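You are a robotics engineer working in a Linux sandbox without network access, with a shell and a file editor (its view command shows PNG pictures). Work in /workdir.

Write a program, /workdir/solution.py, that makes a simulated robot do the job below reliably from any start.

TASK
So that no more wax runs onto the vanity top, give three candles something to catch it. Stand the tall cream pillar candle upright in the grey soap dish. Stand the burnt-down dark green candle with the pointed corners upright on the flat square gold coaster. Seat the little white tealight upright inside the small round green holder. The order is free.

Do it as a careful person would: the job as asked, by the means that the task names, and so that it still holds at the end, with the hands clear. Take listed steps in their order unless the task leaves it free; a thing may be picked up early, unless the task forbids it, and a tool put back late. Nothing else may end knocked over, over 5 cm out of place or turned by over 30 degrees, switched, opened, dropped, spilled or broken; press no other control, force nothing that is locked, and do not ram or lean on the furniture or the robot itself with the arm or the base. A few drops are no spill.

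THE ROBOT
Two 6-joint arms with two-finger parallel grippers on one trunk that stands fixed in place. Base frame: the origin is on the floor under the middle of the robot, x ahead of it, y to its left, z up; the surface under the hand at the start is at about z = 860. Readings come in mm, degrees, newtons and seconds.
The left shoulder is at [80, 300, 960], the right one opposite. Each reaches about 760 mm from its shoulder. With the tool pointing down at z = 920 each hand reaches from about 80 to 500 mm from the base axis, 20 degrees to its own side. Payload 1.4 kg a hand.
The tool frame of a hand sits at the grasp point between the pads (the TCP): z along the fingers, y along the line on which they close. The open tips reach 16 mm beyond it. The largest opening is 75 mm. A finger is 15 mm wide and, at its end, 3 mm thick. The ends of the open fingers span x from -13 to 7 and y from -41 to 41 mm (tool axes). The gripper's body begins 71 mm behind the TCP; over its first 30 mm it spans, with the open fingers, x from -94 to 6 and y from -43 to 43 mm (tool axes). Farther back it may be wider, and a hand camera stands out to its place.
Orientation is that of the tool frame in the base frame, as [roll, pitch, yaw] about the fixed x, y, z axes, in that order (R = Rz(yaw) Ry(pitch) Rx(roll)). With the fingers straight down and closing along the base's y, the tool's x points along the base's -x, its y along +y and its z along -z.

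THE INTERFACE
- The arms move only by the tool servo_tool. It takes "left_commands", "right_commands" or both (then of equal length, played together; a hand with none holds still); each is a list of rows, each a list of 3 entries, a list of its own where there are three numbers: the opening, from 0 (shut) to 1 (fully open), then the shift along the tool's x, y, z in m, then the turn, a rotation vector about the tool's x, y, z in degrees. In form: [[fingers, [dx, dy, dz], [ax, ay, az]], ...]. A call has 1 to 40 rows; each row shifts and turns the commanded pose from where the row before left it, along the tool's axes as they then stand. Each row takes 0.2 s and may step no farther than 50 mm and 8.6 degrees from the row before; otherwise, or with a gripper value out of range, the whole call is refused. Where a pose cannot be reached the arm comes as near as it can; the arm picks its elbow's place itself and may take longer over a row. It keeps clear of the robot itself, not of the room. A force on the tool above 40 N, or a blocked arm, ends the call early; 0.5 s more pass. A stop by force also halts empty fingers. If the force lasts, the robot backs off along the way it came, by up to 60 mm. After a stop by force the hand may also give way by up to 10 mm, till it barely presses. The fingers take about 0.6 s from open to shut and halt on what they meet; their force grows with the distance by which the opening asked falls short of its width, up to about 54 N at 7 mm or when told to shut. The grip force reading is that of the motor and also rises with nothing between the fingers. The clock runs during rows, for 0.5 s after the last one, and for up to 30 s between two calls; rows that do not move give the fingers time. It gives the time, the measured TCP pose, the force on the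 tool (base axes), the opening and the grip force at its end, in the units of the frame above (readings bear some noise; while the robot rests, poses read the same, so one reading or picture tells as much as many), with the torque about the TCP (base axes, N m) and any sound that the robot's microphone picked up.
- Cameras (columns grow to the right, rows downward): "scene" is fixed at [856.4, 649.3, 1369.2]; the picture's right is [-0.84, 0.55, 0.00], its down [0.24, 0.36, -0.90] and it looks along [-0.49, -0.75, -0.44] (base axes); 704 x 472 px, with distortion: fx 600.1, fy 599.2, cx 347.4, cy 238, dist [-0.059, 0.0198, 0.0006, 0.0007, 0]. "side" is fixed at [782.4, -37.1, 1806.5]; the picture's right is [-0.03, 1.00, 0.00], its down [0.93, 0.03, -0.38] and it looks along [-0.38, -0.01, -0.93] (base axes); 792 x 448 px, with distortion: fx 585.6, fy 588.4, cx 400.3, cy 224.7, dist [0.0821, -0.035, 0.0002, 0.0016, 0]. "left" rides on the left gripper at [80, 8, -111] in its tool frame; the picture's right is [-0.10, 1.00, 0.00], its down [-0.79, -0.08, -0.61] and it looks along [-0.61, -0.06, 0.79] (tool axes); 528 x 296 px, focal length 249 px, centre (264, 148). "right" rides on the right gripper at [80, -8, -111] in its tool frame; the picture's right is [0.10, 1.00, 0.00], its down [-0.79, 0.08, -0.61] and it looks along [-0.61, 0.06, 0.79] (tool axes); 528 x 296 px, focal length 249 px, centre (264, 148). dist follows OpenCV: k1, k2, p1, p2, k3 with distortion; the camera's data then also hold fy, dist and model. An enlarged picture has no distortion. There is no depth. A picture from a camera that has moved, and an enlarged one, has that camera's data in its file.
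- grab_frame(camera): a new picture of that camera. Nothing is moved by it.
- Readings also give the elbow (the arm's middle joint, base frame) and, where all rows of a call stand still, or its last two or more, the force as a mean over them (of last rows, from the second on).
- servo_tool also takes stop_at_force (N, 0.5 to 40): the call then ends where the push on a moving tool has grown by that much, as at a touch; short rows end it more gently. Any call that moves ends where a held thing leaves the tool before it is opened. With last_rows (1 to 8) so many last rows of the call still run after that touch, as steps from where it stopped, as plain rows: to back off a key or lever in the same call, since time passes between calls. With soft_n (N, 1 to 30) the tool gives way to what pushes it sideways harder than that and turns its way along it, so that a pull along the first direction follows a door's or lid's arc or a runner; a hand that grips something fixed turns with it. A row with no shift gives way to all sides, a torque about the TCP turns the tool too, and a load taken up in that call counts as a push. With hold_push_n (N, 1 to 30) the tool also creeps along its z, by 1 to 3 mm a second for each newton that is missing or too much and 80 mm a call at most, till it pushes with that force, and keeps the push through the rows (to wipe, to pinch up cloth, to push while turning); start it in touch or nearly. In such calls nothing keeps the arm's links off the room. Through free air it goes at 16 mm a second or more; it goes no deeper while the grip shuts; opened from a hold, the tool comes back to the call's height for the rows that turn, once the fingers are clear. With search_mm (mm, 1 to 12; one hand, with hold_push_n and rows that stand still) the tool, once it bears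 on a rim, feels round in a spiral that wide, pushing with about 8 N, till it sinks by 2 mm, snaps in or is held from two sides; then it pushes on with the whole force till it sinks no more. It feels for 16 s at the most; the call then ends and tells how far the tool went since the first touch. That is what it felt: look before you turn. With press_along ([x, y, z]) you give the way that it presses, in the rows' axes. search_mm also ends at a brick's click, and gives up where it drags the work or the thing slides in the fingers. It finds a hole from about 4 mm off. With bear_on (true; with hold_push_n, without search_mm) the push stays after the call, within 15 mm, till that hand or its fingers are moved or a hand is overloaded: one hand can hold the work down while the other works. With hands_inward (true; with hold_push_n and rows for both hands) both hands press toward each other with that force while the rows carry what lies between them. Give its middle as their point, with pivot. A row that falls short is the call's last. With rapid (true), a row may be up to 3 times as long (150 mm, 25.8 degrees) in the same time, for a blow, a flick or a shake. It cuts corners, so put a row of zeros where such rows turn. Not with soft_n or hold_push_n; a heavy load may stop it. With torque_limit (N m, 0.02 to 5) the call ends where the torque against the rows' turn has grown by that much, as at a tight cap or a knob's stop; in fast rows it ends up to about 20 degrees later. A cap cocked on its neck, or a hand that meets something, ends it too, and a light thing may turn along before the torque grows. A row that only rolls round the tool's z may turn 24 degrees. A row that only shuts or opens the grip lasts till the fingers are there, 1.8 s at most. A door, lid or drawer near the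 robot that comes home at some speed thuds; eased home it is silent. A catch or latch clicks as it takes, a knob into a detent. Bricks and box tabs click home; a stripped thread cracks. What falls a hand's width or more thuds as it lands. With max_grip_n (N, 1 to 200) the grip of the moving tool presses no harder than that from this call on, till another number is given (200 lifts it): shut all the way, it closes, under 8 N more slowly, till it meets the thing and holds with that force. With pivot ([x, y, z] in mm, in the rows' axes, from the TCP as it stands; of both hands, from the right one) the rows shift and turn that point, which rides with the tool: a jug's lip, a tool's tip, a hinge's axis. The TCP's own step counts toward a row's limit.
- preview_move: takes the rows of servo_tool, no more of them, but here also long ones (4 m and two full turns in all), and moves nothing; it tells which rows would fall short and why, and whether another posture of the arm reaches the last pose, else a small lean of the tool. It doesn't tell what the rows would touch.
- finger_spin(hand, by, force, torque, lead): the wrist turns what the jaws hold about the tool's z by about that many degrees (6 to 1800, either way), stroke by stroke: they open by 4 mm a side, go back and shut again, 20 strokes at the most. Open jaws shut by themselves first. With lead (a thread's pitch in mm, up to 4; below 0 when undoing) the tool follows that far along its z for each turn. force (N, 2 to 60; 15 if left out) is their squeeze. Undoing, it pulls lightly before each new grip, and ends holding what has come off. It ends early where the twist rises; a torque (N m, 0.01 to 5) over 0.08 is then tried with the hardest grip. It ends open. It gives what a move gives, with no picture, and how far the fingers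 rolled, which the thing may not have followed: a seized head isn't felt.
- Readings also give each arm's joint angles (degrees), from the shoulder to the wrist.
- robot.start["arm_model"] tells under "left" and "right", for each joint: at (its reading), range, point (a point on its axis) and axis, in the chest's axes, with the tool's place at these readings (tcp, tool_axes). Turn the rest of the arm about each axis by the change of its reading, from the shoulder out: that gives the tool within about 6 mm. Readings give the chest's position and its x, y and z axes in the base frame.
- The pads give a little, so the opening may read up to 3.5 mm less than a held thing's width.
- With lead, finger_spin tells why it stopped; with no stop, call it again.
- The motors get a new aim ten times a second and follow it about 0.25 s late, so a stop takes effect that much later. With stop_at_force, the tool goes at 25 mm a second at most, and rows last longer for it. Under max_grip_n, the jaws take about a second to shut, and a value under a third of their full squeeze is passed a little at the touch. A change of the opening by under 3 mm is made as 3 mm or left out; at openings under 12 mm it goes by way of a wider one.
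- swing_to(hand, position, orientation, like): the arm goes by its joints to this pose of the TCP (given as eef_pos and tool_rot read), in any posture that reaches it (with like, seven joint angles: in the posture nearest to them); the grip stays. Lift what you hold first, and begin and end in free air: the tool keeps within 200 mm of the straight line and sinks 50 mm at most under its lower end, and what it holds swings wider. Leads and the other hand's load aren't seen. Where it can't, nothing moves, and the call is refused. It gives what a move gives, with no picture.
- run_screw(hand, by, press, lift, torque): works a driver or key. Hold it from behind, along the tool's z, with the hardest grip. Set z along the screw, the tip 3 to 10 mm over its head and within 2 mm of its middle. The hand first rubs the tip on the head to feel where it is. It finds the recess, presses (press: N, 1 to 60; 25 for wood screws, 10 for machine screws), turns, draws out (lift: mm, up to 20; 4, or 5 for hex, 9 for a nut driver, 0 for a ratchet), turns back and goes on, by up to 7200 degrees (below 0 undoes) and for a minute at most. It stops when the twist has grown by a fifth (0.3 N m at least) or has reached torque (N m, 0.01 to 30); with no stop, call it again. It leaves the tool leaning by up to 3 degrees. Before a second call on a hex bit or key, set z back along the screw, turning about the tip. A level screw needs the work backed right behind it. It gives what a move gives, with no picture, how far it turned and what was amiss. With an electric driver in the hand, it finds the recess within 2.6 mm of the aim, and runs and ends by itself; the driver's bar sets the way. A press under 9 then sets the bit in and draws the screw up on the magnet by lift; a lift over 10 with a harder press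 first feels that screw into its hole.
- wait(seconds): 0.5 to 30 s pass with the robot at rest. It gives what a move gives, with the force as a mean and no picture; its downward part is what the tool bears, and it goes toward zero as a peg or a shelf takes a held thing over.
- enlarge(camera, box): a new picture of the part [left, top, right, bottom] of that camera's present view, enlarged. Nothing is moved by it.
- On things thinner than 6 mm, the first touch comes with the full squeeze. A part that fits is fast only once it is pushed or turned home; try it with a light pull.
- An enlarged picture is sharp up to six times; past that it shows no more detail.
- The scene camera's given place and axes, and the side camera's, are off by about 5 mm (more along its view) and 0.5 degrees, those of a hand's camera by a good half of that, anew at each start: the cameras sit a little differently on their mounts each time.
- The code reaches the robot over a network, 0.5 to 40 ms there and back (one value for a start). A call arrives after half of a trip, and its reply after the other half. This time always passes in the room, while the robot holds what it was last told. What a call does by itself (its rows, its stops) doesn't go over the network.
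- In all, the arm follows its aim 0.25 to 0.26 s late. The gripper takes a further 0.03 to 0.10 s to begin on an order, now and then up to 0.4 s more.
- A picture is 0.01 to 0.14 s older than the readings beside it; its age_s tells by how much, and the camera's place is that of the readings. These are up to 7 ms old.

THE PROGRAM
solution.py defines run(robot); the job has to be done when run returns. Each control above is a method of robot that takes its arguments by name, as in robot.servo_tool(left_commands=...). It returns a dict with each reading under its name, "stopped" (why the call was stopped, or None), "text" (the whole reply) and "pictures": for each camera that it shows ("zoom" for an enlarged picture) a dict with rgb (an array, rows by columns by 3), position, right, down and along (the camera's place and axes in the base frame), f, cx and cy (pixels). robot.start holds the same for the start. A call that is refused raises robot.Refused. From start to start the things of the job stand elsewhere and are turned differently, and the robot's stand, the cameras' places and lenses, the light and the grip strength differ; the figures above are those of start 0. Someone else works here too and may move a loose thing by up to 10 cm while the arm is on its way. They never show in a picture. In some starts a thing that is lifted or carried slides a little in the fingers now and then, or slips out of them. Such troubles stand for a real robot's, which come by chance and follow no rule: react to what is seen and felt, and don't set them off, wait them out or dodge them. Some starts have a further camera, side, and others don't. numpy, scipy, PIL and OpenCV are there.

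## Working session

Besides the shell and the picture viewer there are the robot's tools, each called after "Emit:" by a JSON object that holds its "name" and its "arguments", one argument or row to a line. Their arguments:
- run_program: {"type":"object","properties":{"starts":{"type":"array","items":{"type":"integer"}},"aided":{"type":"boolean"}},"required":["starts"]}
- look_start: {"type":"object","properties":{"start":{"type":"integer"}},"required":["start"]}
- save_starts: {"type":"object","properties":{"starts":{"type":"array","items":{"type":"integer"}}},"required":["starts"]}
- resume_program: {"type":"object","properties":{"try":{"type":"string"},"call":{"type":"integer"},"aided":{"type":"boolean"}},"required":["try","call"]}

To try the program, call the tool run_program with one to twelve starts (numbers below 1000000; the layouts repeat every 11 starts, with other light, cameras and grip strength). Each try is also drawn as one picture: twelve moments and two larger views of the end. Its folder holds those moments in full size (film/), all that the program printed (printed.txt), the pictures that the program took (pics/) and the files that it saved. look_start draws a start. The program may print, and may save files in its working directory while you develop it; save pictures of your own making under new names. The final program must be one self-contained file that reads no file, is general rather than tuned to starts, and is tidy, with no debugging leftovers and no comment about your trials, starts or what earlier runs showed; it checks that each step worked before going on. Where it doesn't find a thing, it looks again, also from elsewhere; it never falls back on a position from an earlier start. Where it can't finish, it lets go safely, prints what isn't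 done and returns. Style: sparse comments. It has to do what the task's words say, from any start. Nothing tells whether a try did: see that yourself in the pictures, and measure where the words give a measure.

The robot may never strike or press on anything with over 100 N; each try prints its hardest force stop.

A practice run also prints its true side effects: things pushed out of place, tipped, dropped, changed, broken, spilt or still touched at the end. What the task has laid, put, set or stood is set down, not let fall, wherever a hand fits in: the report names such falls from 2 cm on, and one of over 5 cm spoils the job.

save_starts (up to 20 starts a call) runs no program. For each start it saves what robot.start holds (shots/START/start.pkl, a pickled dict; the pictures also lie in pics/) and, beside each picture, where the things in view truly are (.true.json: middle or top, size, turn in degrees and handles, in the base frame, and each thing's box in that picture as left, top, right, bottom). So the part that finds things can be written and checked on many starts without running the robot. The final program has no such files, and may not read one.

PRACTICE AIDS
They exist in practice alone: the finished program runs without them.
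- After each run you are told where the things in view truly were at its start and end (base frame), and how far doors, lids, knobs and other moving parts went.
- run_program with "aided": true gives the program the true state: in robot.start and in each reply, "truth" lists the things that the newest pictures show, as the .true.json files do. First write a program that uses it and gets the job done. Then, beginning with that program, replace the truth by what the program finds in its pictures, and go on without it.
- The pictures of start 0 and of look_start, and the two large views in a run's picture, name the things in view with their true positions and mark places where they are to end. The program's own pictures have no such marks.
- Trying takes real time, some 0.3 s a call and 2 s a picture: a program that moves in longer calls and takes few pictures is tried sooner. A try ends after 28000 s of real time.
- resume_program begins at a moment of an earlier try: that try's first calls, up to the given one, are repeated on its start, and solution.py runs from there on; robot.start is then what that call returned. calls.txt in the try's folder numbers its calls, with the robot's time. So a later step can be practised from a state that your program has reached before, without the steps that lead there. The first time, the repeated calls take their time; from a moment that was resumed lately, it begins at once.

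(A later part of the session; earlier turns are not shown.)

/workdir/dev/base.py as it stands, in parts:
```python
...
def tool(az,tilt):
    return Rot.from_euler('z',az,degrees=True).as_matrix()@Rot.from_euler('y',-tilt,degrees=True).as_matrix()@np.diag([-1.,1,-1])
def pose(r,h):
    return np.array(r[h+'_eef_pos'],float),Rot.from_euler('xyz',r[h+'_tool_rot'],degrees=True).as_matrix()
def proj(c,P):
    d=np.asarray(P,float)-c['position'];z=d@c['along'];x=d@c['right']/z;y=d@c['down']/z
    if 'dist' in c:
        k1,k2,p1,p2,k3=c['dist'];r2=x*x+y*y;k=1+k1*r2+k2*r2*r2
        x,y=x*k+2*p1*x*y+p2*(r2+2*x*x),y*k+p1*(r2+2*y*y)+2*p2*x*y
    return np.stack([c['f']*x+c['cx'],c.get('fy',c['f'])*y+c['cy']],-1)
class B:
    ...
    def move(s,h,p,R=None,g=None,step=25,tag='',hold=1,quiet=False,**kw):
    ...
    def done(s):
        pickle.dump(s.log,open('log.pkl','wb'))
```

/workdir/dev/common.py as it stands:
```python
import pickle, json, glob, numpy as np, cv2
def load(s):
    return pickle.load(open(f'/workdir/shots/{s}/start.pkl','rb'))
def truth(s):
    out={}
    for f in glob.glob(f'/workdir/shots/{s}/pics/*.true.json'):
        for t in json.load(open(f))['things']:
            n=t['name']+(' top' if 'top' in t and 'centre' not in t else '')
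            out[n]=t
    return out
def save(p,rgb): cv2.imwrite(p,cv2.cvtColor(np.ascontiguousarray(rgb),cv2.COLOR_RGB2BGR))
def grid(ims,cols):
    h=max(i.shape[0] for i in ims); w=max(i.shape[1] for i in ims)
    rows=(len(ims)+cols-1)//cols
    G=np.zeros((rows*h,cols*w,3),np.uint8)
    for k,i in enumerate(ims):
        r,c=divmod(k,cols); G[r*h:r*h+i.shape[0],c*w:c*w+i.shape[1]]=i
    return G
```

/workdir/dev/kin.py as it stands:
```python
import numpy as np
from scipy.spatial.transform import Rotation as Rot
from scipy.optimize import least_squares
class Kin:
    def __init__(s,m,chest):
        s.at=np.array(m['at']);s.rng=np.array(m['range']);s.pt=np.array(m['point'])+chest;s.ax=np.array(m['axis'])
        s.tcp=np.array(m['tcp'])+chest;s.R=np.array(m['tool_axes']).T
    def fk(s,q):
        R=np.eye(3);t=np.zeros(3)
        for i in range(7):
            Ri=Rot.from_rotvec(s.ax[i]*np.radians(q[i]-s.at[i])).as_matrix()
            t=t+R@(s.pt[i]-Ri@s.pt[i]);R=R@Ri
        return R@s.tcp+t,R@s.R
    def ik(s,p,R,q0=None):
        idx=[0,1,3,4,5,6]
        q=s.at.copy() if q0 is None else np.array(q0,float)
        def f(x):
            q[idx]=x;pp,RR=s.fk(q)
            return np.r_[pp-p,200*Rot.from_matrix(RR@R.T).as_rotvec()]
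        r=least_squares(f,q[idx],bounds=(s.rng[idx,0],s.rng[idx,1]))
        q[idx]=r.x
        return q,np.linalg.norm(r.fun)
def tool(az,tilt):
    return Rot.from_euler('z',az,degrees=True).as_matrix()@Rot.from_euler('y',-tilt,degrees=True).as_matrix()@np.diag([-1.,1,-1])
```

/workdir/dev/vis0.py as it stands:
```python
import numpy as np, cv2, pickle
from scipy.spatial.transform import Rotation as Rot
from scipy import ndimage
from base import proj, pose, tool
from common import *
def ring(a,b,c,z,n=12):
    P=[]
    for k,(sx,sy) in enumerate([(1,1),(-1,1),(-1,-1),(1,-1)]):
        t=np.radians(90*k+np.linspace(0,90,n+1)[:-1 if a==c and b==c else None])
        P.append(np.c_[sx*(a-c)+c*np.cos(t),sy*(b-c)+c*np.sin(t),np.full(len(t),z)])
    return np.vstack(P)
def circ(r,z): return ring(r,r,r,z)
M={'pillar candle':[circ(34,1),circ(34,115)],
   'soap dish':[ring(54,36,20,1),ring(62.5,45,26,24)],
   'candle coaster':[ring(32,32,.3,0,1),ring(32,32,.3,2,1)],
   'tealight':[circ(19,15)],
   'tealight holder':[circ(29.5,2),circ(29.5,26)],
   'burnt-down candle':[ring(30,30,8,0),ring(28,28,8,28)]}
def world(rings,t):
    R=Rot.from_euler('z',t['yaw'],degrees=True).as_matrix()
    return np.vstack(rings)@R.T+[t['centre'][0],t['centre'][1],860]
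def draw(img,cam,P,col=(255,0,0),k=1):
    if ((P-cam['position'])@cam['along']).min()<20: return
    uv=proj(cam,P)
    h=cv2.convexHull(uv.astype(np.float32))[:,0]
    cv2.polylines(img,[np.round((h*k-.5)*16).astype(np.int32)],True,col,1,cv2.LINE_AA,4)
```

```bash
cd /workdir/dev; cat > lag.py <<'E'
from common import *
from kin import *
from base import pose
np.set_printoptions(precision=1,suppress=True,linewidth=200)
s=11
L=pickle.load(open(f'../runs/005_start{s}/log.pkl','rb'));d=load(s);K=Kin(d['arm_model']['right'],np.array(d['chest position']))
q0=K.at.copy();I=[0,1,3,4,5,6]
for e in L:
    if e['kind']=='move' and e['hand']=='right':
        qm=np.array(e['r']['right_joint angles']);q,err=K.ik(*e['cmd'],qm)
        if abs(q-q0).max()>.5: print('dq',(q-q0)[I],'err',(qm-q)[I],'q',qm[[1,3,4]],'ez %.1f'%(pose(e['r'],'right')[0]-e['cmd'][0])[2],'ik %.1f'%err,'fk',np.round(np.linalg.norm(K.fk(qm)[0]-pose(e['r'],'right')[0]),1))
        q0=q.copy()
E
python3 lag.py
cd ..; cat dev/base.py > solution.py; cat >> solution.py <<'E'
def run(robot):
    b=B(robot);h='right';np.set_printoptions(precision=1,suppress=True)
    b.move(h,b.cmd[h][0]+[-20,0,100],quiet=True)
    rng=np.random.default_rng(1)
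    for P,R in(([640,-130,990],tool(0,52)),([520,-100,960],tool(22,28))):
      P=np.array(P,float)
      for gain,hold in((1,1),(.5,1),(.5,0)):
        for app in([-30,0,25],[0,0,20]):
            b.move(h,P+app,R,quiet=True);r=b.move(h,P,R,quiet=True,step=12,hold=hold);out=[]
            for k in range(6):
                e=pose(r,h)[0]-P;out.append(str(e))
                r=b.move(h,b.cmd[h][0]-gain*e,quiet=True,hold=hold)
            print(gain,hold,' '.join(out))
      b.move(h,P+[0,0,25],R,quiet=True);out=[]
      for k in range(14):
          r=b.move(h,b.cmd[h][0]+[0,0,-2],quiet=True,hold=0);out.append(pose(r,h)[0][2]-b.cmd[h][0][2])
      print('down2',np.array(out));out=[]
      for k in range(14):
          r=b.move(h,b.cmd[h][0]+[0,0,2],quiet=True,hold=0);out.append(pose(r,h)[0][2]-b.cmd[h][0][2])
      print('up2',np.array(out));out=[]
      for st in(1,2,4,8,20):
          b.move(h,P+[0,0,20],R,quiet=True);r=b.move(h,P,quiet=True,step=st,hold=0);e=pose(r,h)[0]-P;r=robot.wait(seconds=1);print('step',st,e,pose(r,h)[0]-P)
    b.done()
E
```

```text
dq [  0.   -6.9 -13.2  20.1  -0.   -0. ] err [ 0.1  0.6  0.4 -0.2 -0.   0.1] q [20.4 80.4 79.7] ez -4.9 ik 0.0 fk 0.4
dq [ -7.1 -24.8  17.1  -1.8  -1.5  -6.4] err [-0.3  0.6 -0.8  0.   0.2 -0.4] q [-4.5 96.3 78.1] ez 0.9 ik 0.0 fk 0.3
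dq [ 17.3 -21.   38.9 -72.4  38.8  23. ] err [ 0.1  0.4 -0.6  0.7 -0.   0.1] q [-25.7 135.3   6.4] ez 1.1 ik 0.0 fk 0.8
dq [-17.3  21.  -38.9  72.4 -38.8 -23. ] err [ 0.5 -0.8  1.  -0.3  0.6  0.6] q [-5.9 98.1 77.8] ez -0.7 ik 0.0 fk 0.6
dq [ 0.  -0.9  7.7 -6.8 -0.   0. ] err [ 0.3  0.   0.1 -0.1  0.4  0.5] q [ -6.  104.9  71.2] ez -0.3 ik 0.0 fk 0.3
dq [ 27.2  41.8 -40.4 -39.6  16.7  20.1] err [ 0.1 -0.3 -0.4  1.1 -0.2  0.1] q [35.5 64.  32.8] ez 3.1 ik 0.0 fk 0.9
dq [ -0.    0.7  12.  -12.8  -0.   -0. ] err [ 0.1 -0.2 -1.4  1.2 -0.2  0.1] q [36.3 75.  20.1] ez 8.6 ik 0.0 fk 0.4
dq [  0.   -0.7 -12.   12.8   0.    0. ] err [-0.   0.5 -1.1  0.6 -0.2  0.1] q [36.3 63.3 32.3] ez 0.7 ik 0.0 fk 0.4
dq [ -1.5  12.5 -21.3   8.5  -1.2  -1.1] err [ 0.1 -0.1 -0.7  0.3  0.   0.1] q [48.2 42.3 40.5] ez 5.5 ik 0.0 fk 0.7
dq [  0.   -1.9  14.3 -12.5   0.    0. ] err [ 0.1  1.6 -0.4  0.4  0.1  0.2] q [48.  57.  28.2] ez -14.5 ik 0.0 fk 0.4
dq [ -0.    1.9 -14.3  12.5  -0.   -0. ] err [ 0.1 -0.4 -0.7 -0.   0.   0.1] q [47.9 42.3 40.2] ez 9.2 ik 0.0 fk 0.4
dq [ -7.1 -13.   22.2  -9.3 -28.2 -24.3] err [0.3 0.6 0.1 0.2 0.2 0.2] q [35.9 65.3 31.1] ez -6.5 ik 0.0 fk 0.7
dq [  0.    0.8  11.9 -12.7   0.   -0. ] err [-0.  -0.1 -0.2  0.1  0.2  0.1] q [36.  76.9 18.3] ez 3.2 ik 0.0 fk 0.9
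dq [  0.   -0.8 -11.9  12.7  -0.    0. ] err [-0.   0.6  1.  -0.8  0.1  0.1] q [35.9 66.2 30.1] ez -10.1 ik 0.0 fk 0.7
dq [ -4.7  26.2 -51.5  38.8 -17.8 -25.6] err [ 0.4 -3.4  6.  -3.6  1.6  2.1] q [58.1 19.7 66.1] ez 2.6 ik 4.8 fk 0.4
dq [ -0.   -8.   26.2 -17.   -0.1  -0.5] err [ 0.4 -1.8  6.3 -4.7  1.7  2.8] q [51.7 46.2 48. ] ez -13.2 ik 0.0 fk 0.8
dq [  0.    8.  -26.2  17.    0.1   0.5] err [ 0.4 -4.7  8.2 -4.7  1.6  2.1] q [56.8 21.9 65. ] ez 4.2 ik 4.8 fk 0.3
dq [ 17.8 -20.9  41.5 -28.   61.   65.7] err [ 0.3  0.2 -0.9  0.7  1.1  2. ] q [40.8 54.4 42.4] ez 3.3 ik 0.0 fk 0.5
dq [  0.   -0.6  11.9 -11.3   0.   -0. ] err [ 0.3  0.8 -2.5  2.   1.3  2.3] q [40.8 64.6 32.4] ez 6.1 ik 0.0 fk 0.3
dq [ -0.    0.6 -11.9  11.3  -0.    0. ] err [ 0.2  0.2 -1.4  0.9  1.3  2.3] q [40.8 53.9 42.6] ez 5.9 ik 0.0 fk 0.4
dq [ -9.7  19.8 -41.5  27.2 -32.1 -32.1] err [ 1.9 -2.3  3.2 -2.3  5.9  7.2] q [58.1 16.9 66.6] ez 5.6 ik 9.5 fk 0.7
dq [-0.   1.8 -0.  -0.5 -0.  -0. ] err [  1.8  -9.6  21.9 -12.4   6.1   7.2] q [52.5 35.6 55.9] ez -13.1 ik 4.1 fk 0.5
```

Emit:
{"name": "run_program", "arguments": {
  "starts": [11]
}}

```text
start 11: the program ran to its end; ended at 181 s after 185 calls; force stops 0; side effects: none; picture: runs/006_start11/film.png
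truly, at the start (base frame, mm): pillar candle middle [652.0, 69.0, 919.0], turned 171.0 degrees; soap dish middle [525.0, 165.0, 872.0], turned 53.0 degrees; burnt-down candle middle [650.0, -132.0, 892.0], turned -90.0 degrees; candle coaster middle [590.0, -270.0, 861.0], turned -90.0 degrees; tealight middle [470.0, -287.0, 868.0], turned 102.0 degrees; tealight holder top [552.0, -81.0, 868.0], turned 137.0 degrees; lighter safety slide middle [490.0, -534.0, 882.0], slid to 0.0 (shut 0.0, open 10.0); tealight holder middle [552.0, -81.0, 873.0], turned 137.0 degrees; face cloth middle [518.0, 548.0, 863.0], its own corners [[425.0, 645.0, 863.0], [419.0, 461.0, 864.0], [605.0, 454.0, 863.0], [610.0, 638.0, 863.0]], 100% lying open; candle lighter middle [490.0, -604.0, 870.0], turned -90.0 degrees; plastic scraper middle [570.0, -535.0, 867.0], turned -90.0 degrees; lighter button middle [490.0, -584.0, 884.0], slid to -0.0 (shut 0.0, open 5.0); small dish middle [705.0, -395.0, 875.0], turned -90.0 degrees; corner cabinet drawer middle [700.0, -555.0, 737.0], slid to 0.0 (shut 0.0, open 615.0); candle snuffer middle [763.0, 90.0, 877.0], turned 88.0 degrees; sponge middle [830.0, 250.0, 876.0]
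truly, at the end (base frame, mm): pillar candle middle [652.0, 69.0, 919.0], turned 171.0 degrees; soap dish middle [525.0, 165.0, 872.0], turned 53.0 degrees; burnt-down candle middle [650.0, -132.0, 892.0], turned -90.0 degrees; candle coaster middle [590.0, -270.0, 861.0], turned -90.0 degrees; tealight middle [470.0, -287.0, 868.0], turned 102.0 degrees; tealight holder top [552.0, -81.0, 868.0], turned 137.0 degrees; tealight holder middle [552.0, -81.0, 873.0], turned 137.0 degrees; face cloth middle [518.0, 548.0, 863.0], its own corners [[425.0, 645.0, 863.0], [419.0, 461.0, 864.0], [605.0, 454.0, 863.0], [610.0, 638.0, 863.0]], 100% lying open; top vanity drawer middle [701.0, -20.0, 742.0], slid to 0.0 (shut 0.0, open 615.0); candle snuffer middle [763.0, 90.0, 877.0], turned 88.0 degrees; candle lid middle [845.0, -75.0, 923.0], turned -90.0 degrees; jar candle middle [845.0, -75.0, 893.0], turned -90.0 degrees; small dish middle [705.0, -395.0, 875.0], turned -90.0 degrees; mouthwash cap middle [865.0, -270.0, 970.0], turned -130.0 degrees; mouthwash bottle middle [865.0, -270.0, 918.0], turned -130.0 degrees; soap pump middle [847.0, -322.0, 1003.0], slid to -0.0 (shut 0.0, open 9.0)
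truly, parts that move: lighter safety slide slides from 0 (shut) to 10 (open) mm: 0 at the start, 0 to 0 on the way, 0 at the end; lighter button slides from 0 (shut) to 5 (open) mm: -0 at the start, -0 to -0 on the way, -0 at the end; corner cabinet drawer slides from 0 (shut) to 615 (open) mm: 0 at the start, 0 to 0 on the way, 0 at the end; soap pump slides from 0 (shut) to 9 (open) mm: -0 at the start, -0 to -0 on the way, -0 at the end; top vanity drawer slides from 0 (shut) to 615 (open) mm: 0 at the start, 0 to 0 on the way, 0 at the end; second vanity drawer slides from 0 (shut) to 615 (open) mm: 0 at the start, 0 to 0 on the way, 0 at the end
1 1 [-3.5 -0.4  2.3] [2.2 1.2 2. ] [ 1.   0.2 -4.3] [ 0.1  0.2 -4. ] [0.8 0.3 2.2] [ 0.1  0.  -0.6]
1 1 [-0.2 -0.3 -0.9] [-0.2  0.1 -1.9] [0.2 0.  0.4] [0.2 0.  0.5] [0.3 0.1 0.7] [0.3 0.  0.8]
0.5 1 [-2.4  0.4  1.1] [0.4 0.3 1.5] [0.7 0.4 1.5] [0.7 0.3 1.7] [0.9 0.3 1.8] [ 0.3  0.  -2.7]
0.5 1 [ 1.2 -0.1  1. ] [ 0.2 -0.2 -2.7] [ 0.2  0.  -2.7] [ 0.1 -0.1 -2.6] [ 0.3 -0.3 -1.7] [ 0.1  0.  -1.1]
0.5 0 [-3.5  0.1  2.1] [-2.2 -0.2  1.2] [-1.1 -0.5  1.3] [-0.2 -0.4  0.4] [ 0.4  0.  -0.5] [ 0.4  0.  -0.5]
0.5 0 [ 0.4 -0.3 -2.4] [ 0.3 -0.1 -2.8] [ 0.3 -0.2 -2.5] [ 0.3 -0.2 -2.5] [ 0.   0.3 -2.4] [-0.4 -0.2 -2.5]
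down2 [ 5.6  6.8  5.2  1.3 -0.1  0.3  2.1 -0.8 -1.9 -0.6 -0.7 -0.6 -2.1 -2.4]
up2 [-4.4 -6.3 -8.9 -8.8 -9.1 -5.4 -4.8 -7.3 -0.2 -2.4 -2.7 -1.   1.4  1.6]
step 1 [ 0.4 -1.1 -3.2] [ 0.4 -1.2 -3.2]
step 2 [-0.5 -0.4 -4.8] [-0.5 -0.4 -4.9]
step 4 [ 0.4  0.1 -2.4] [ 0.3  0.1 -2.4]
step 8 [ 0.  -0.7 -1.8] [ 0.  -0.6 -1.7]
step 20 [-0.2 -1.2 -3.9] [-0.6 -1.  -4.3]
1 1 [-3.6 -0.3  0. ] [3.5 0.7 1.9] [ 0.2 -0.2 -6.5] [-0.7 -1.1 -4.1] [1.2 0.3 4.8] [-0.6  0.1 -1. ]
1 1 [ 0.  -0.3 -3.5] [-0.2 -0.8 -2. ] [1.2 0.3 1.6] [1.2 0.2 1.4] [-1.3 -0.1 -3.6] [-1.7 -0.4 -2.5]
0.5 1 [-4.5 -0.2  1.8] [-1.2 -0.1  0.1] [-0.1 -0.6  0.4] [ 0.2 -0.6 -0.3] [ 0.2 -0.6 -0.3] [ 0.8  0.  -0.1]
0.5 1 [-0.1 -0.7 -2.4] [-0.2 -0.8 -2.5] [-0.2 -0.5 -1.9] [ 0.  -0.2 -0.8] [1.4 0.4 2.1] [1.1 0.5 1.7]
0.5 0 [-4.8 -1.5  0.5] [0.2 0.8 0.1] [0.2 0.9 0.3] [0.5 0.3 0.2] [0.5 0.3 0.2] [ 0.7 -0.1  0.2]
0.5 0 [-0.3  0.2 -2.9] [-0.2 -0.5 -2.7] [ 0.1 -0.5 -1.1] [0.3 0.3 1.1] [0.4 0.1 1.2] [0.2 0.4 1.1]
down2 [ 4.7  5.3  5.6  3.8  0.9  3.1  0.1 -0.9 -0.4 -1.  -1.4  0.2 -1.9 -2.1]
up2 [-5.6 -6.5 -4.5 -6.1 -7.2 -4.3 -3.9 -0.7 -0.3 -0.9  1.5  2.4  0.9  2. ]
step 1 [-0.1 -0.5 -4.8] [-0.2 -0.5 -4.9]
step 2 [ 0.3  0.6 -2.6] [ 0.3  0.6 -2.7]
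step 4 [-0.1 -1.  -3.6] [-0.1 -1.1 -3.7]
step 8 [-0.1 -1.2 -4. ] [-0.5 -1.4 -4.7]
step 20 [ 0.  -1.6 -4.6] [-0.3 -2.  -5.7]
```

```bash
cd /workdir/dev; cat > zc.py <<'E'
from vis0 import *
np.set_printoptions(precision=2,suppress=True,linewidth=200)
for s in (19,11):
    L=pickle.load(open(f'../runs/005_start{s}/log.pkl','rb'));last={};k=0
    for e in L:
        if e['kind']=='pic': last[e['cam']]=e['pic']
        if e['kind']=='zoom' and e['tag']!='finger':
            k+=1
            if k%3: continue
            f=last[e['cam']];z=e['pic'];H,W=z['rgb'].shape[:2];m=z['f']/f['f']
            u,v=np.meshgrid(np.arange(W)+.5,np.arange(H)+.5)
            P=z['position']+100*(z['along']+((u-z['cx'])/z['f'])[...,None]*z['right']+((v-z['cy'])/z['f'])[...,None]*z['down'])
            uv=(proj(f,P)-.5).astype(np.float32);w=cv2.remap(f['rgb'],uv[...,0],uv[...,1],cv2.INTER_CUBIC).astype(np.float32)
            a=cv2.GaussianBlur(z['rgb'].astype(np.float32),(0,0),m*.5)
            _,M=cv2.findTransformECC(a.mean(2),w.mean(2),np.eye(2,3,dtype=np.float32),cv2.MOTION_TRANSLATION)
            print(s,e['cam'],e['tag'][:8],'mag %.1f'%m,'gain',np.median(a/(w+.1),(0,1)),'shift full px',M[:,2]/m,z['cx'],z['cy'],[k for k in z if k not in f], 'same axes',np.allclose(z['along'],f['along'],atol=2e-3))
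E
python3 zc.py
```

```text
19 scene soap dis mag 2.4 gain [1. 1. 1.] shift full px [ 0.01 -0.53] 243.5 -129.8 [] same axes True
19 side burnt-do mag 7.2 gain [1.01 1.01 1.01] shift full px [0.19 0.03] 643.0 608.0 [] same axes True
19 scene tealight mag 11.1 gain [0.93 0.93 0.92] shift full px [0.17 0.17] -185.0 -417.1 [] same axes True
19 side tealight mag 7.6 gain [1.02 1.02 1.02] shift full px [0.15 0.08] 77.7 225.0 [] same axes True
19 right green mag 1.9 gain [1.11 1.11 1.12] shift full px [0.18 0.06] 265.9 283.1 [] same axes True
19 right green mag 2.1 gain [1.12 1.12 1.13] shift full px [ 0.03 -0.  ] 264.0 305.2 [] same axes True
11 scene soap dis mag 4.2 gain [0.88 0.88 0.87] shift full px [0.01 0.  ] 53.0 166.2 [] same axes True
11 side burnt-do mag 6.7 gain [0.98 0.98 0.98] shift full px [0.05 0.14] 1195.1 -339.9 [] same axes True
11 scene tealight mag 9.2 gain [1.02 1.02 1.02] shift full px [0.07 0.21] 1484.8 -897.3 [] same axes True
11 side tealight mag 7.4 gain [0.99 0.99 0.99] shift full px [0.13 0.11] 838.4 -132.7 [] same axes True
11 right green mag 1.9 gain [1.13 1.13 1.14] shift full px [-0.03  0.05] 258.2 285.2 [] same axes True
11 right green mag 2.1 gain [1.06 1.06 1.06] shift full px [-0.27  0.19] 264.0 307.7 [] same axes True
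```

```bash
cd /workdir; ls; ls dev runs shots | head -100; cat dev/common.py dev/base.py dev/kin.py
```

```text
dev
pics
runs
shots
solution.py
start0
dev:
base.py
camfit.pkl
col.py
common.py
fit0.py
kin.py
lag.py
sf1.py
sf2.py
sf3.py
sf4.py
shapefit.py
vis0.py
zc.py

runs:
002_start0
003_start4
004_start17
004_start2
004_start8
005_start11
005_start19
006_start11

shots:
0
1
10
11
12
13
14
15
16
17
18
19
2
3
4
5
6
7
8
9
import pickle, json, glob, numpy as np, cv2
def load(s):
    return pickle.load(open(f'/workdir/shots/{s}/start.pkl','rb'))
def truth(s):
    out={}
    for f in glob.glob(f'/workdir/shots/{s}/pics/*.true.json'):
        for t in json.load(open(f))['things']:
            n=t['name']+(' top' if 'top' in t and 'centre' not in t else '')
            out[n]=t
    return out
def save(p,rgb): cv2.imwrite(p,cv2.cvtColor(np.ascontiguousarray(rgb),cv2.COLOR_RGB2BGR))
def grid(ims,cols):
    h=max(i.shape[0] for i in ims); w=max(i.shape[1] for i in ims)
    rows=(len(ims)+cols-1)//cols
    G=np.zeros((rows*h,cols*w,3),np.uint8)
    for k,i in enumerate(ims):
        r,c=divmod(k,cols); G[r*h:r*h+i.shape[0],c*w:c*w+i.shape[1]]=i
    return G
import numpy as np, pickle, cv2
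from scipy.spatial.transform import Rotation as Rot
def tool(az,tilt):
    return Rot.from_euler('z',az,degrees=True).as_matrix()@Rot.from_euler('y',-tilt,degrees=True).as_matrix()@np.diag([-1.,1,-1])
def pose(r,h):
    return np.array(r[h+'_eef_pos'],float),Rot.from_euler('xyz',r[h+'_tool_rot'],degrees=True).as_matrix()
def proj(c,P):
    d=np.asarray(P,float)-c['position'];z=d@c['along'];x=d@c['right']/z;y=d@c['down']/z
    if 'dist' in c:
        k1,k2,p1,p2,k3=c['dist'];r2=x*x+y*y;k=1+k1*r2+k2*r2*r2
        x,y=x*k+2*p1*x*y+p2*(r2+2*x*x),y*k+p1*(r2+2*y*y)+2*p2*x*y
    return np.stack([c['f']*x+c['cx'],c.get('fy',c['f'])*y+c['cy']],-1)
class B:
    def __init__(s,robot):
        s.robot=robot;s.log=[];s.cmd={h:pose(robot.start,h) for h in('left','right')};s.last=robot.start;s.g={'left':1,'right':1}
        s.truth={}
        for t in robot.start.get('truth',[]):
            if 'centre' in t: s.truth[t['name']]=t
    def move(s,h,p,R=None,g=None,step=25,tag='',hold=1,quiet=False,**kw):
        p0,R0=s.cmd[h];p=np.array(p,float)
        if R is None:R=R0
        if g is None:g=s.g[h]
        s.g[h]=g
        rv=Rot.from_matrix(R0.T@R).as_rotvec()
        n=int(max(1,np.ceil(np.linalg.norm(p-p0)/step),np.ceil(np.degrees(np.linalg.norm(rv))/6)))
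        rows=[]
        for i in range(n):
            Ri=R0@Rot.from_rotvec(rv*i/n).as_matrix()
            rows.append([g,(Ri.T@(p-p0)/n/1000).tolist(),np.degrees(rv/n).tolist()])
        rows+=[[g,[0,0,0],[0,0,0]]]*hold
        r=s.robot.servo_tool(**{h+'_commands':rows},**kw)
        s.cmd[h]=(p,R);s.last=r
        pm,Rm=pose(r,h)
        if not quiet: print(tag,h,r['clock'],'err',np.round(pm-p,1),np.round(Rot.from_matrix(Rm@R.T).as_rotvec(degrees=True),1),'F',r[h+'_contact_force'],r[h+'_finger_gap'],r[h+'_finger_force'],r['stopped'])
        s.log.append(dict(kind='move',tag=tag,hand=h,cmd=(p,R),r=r))
        return r
    def look(s,c,tag=''):
        r=s.robot.grab_frame(camera=c);s.log.append(dict(kind='pic',tag=tag,cam=c,pic=r['pictures'][c],truth=r.get('truth'),r=s.last));return r['pictures'][c]
    def zoom(s,c,P,half,tag=''):
        cam=s.robot.start['pictures'][c] if c in('scene','side') else s.look(c,tag)
        u,v=proj(cam,P);H,W=cam['rgb'].shape[:2]
        w=half*cam['f']/((np.array(P)-cam['position'])@cam['along'])
        box=[int(max(0,u-w*W/H)),int(max(0,v-w)),int(min(W,u+w*W/H)),int(min(H,v+w))]
        try: r=s.robot.enlarge(camera=c,box=box)
        except s.robot.Refused as e: print('refused',box,e);return
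        s.log.append(dict(kind='zoom',tag=tag,cam=c,pic=r['pictures']['zoom'],truth=r.get('truth'),r=s.last,box=box));return r['pictures']['zoom']
    def done(s):
        pickle.dump(s.log,open('log.pkl','wb'))
import numpy as np
from scipy.spatial.transform import Rotation as Rot
from scipy.optimize import least_squares
class Kin:
    def __init__(s,m,chest):
        s.at=np.array(m['at']);s.rng=np.array(m['range']);s.pt=np.array(m['point'])+chest;s.ax=np.array(m['axis'])
        s.tcp=np.array(m['tcp'])+chest;s.R=np.array(m['tool_axes']).T
    def fk(s,q):
        R=np.eye(3);t=np.zeros(3)
        for i in range(7):
            Ri=Rot.from_rotvec(s.ax[i]*np.radians(q[i]-s.at[i])).as_matrix()
            t=t+R@(s.pt[i]-Ri@s.pt[i]);R=R@Ri
        return R@s.tcp+t,R@s.R
    def ik(s,p,R,q0=None):
        idx=[0,1,3,4,5,6]
        q=s.at.copy() if q0 is None else np.array(q0,float)
        def f(x):
            q[idx]=x;pp,RR=s.fk(q)
            return np.r_[pp-p,200*Rot.from_matrix(RR@R.T).as_rotvec()]
        r=least_squares(f,q[idx],bounds=(s.rng[idx,0],s.rng[idx,1]))
        q[idx]=r.x
        return q,np.linalg.norm(r.fun)
def tool(az,tilt):
    return Rot.from_euler('z',az,degrees=True).as_matrix()@Rot.from_euler('y',-tilt,degrees=True).as_matrix()@np.diag([-1.,1,-1])
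```

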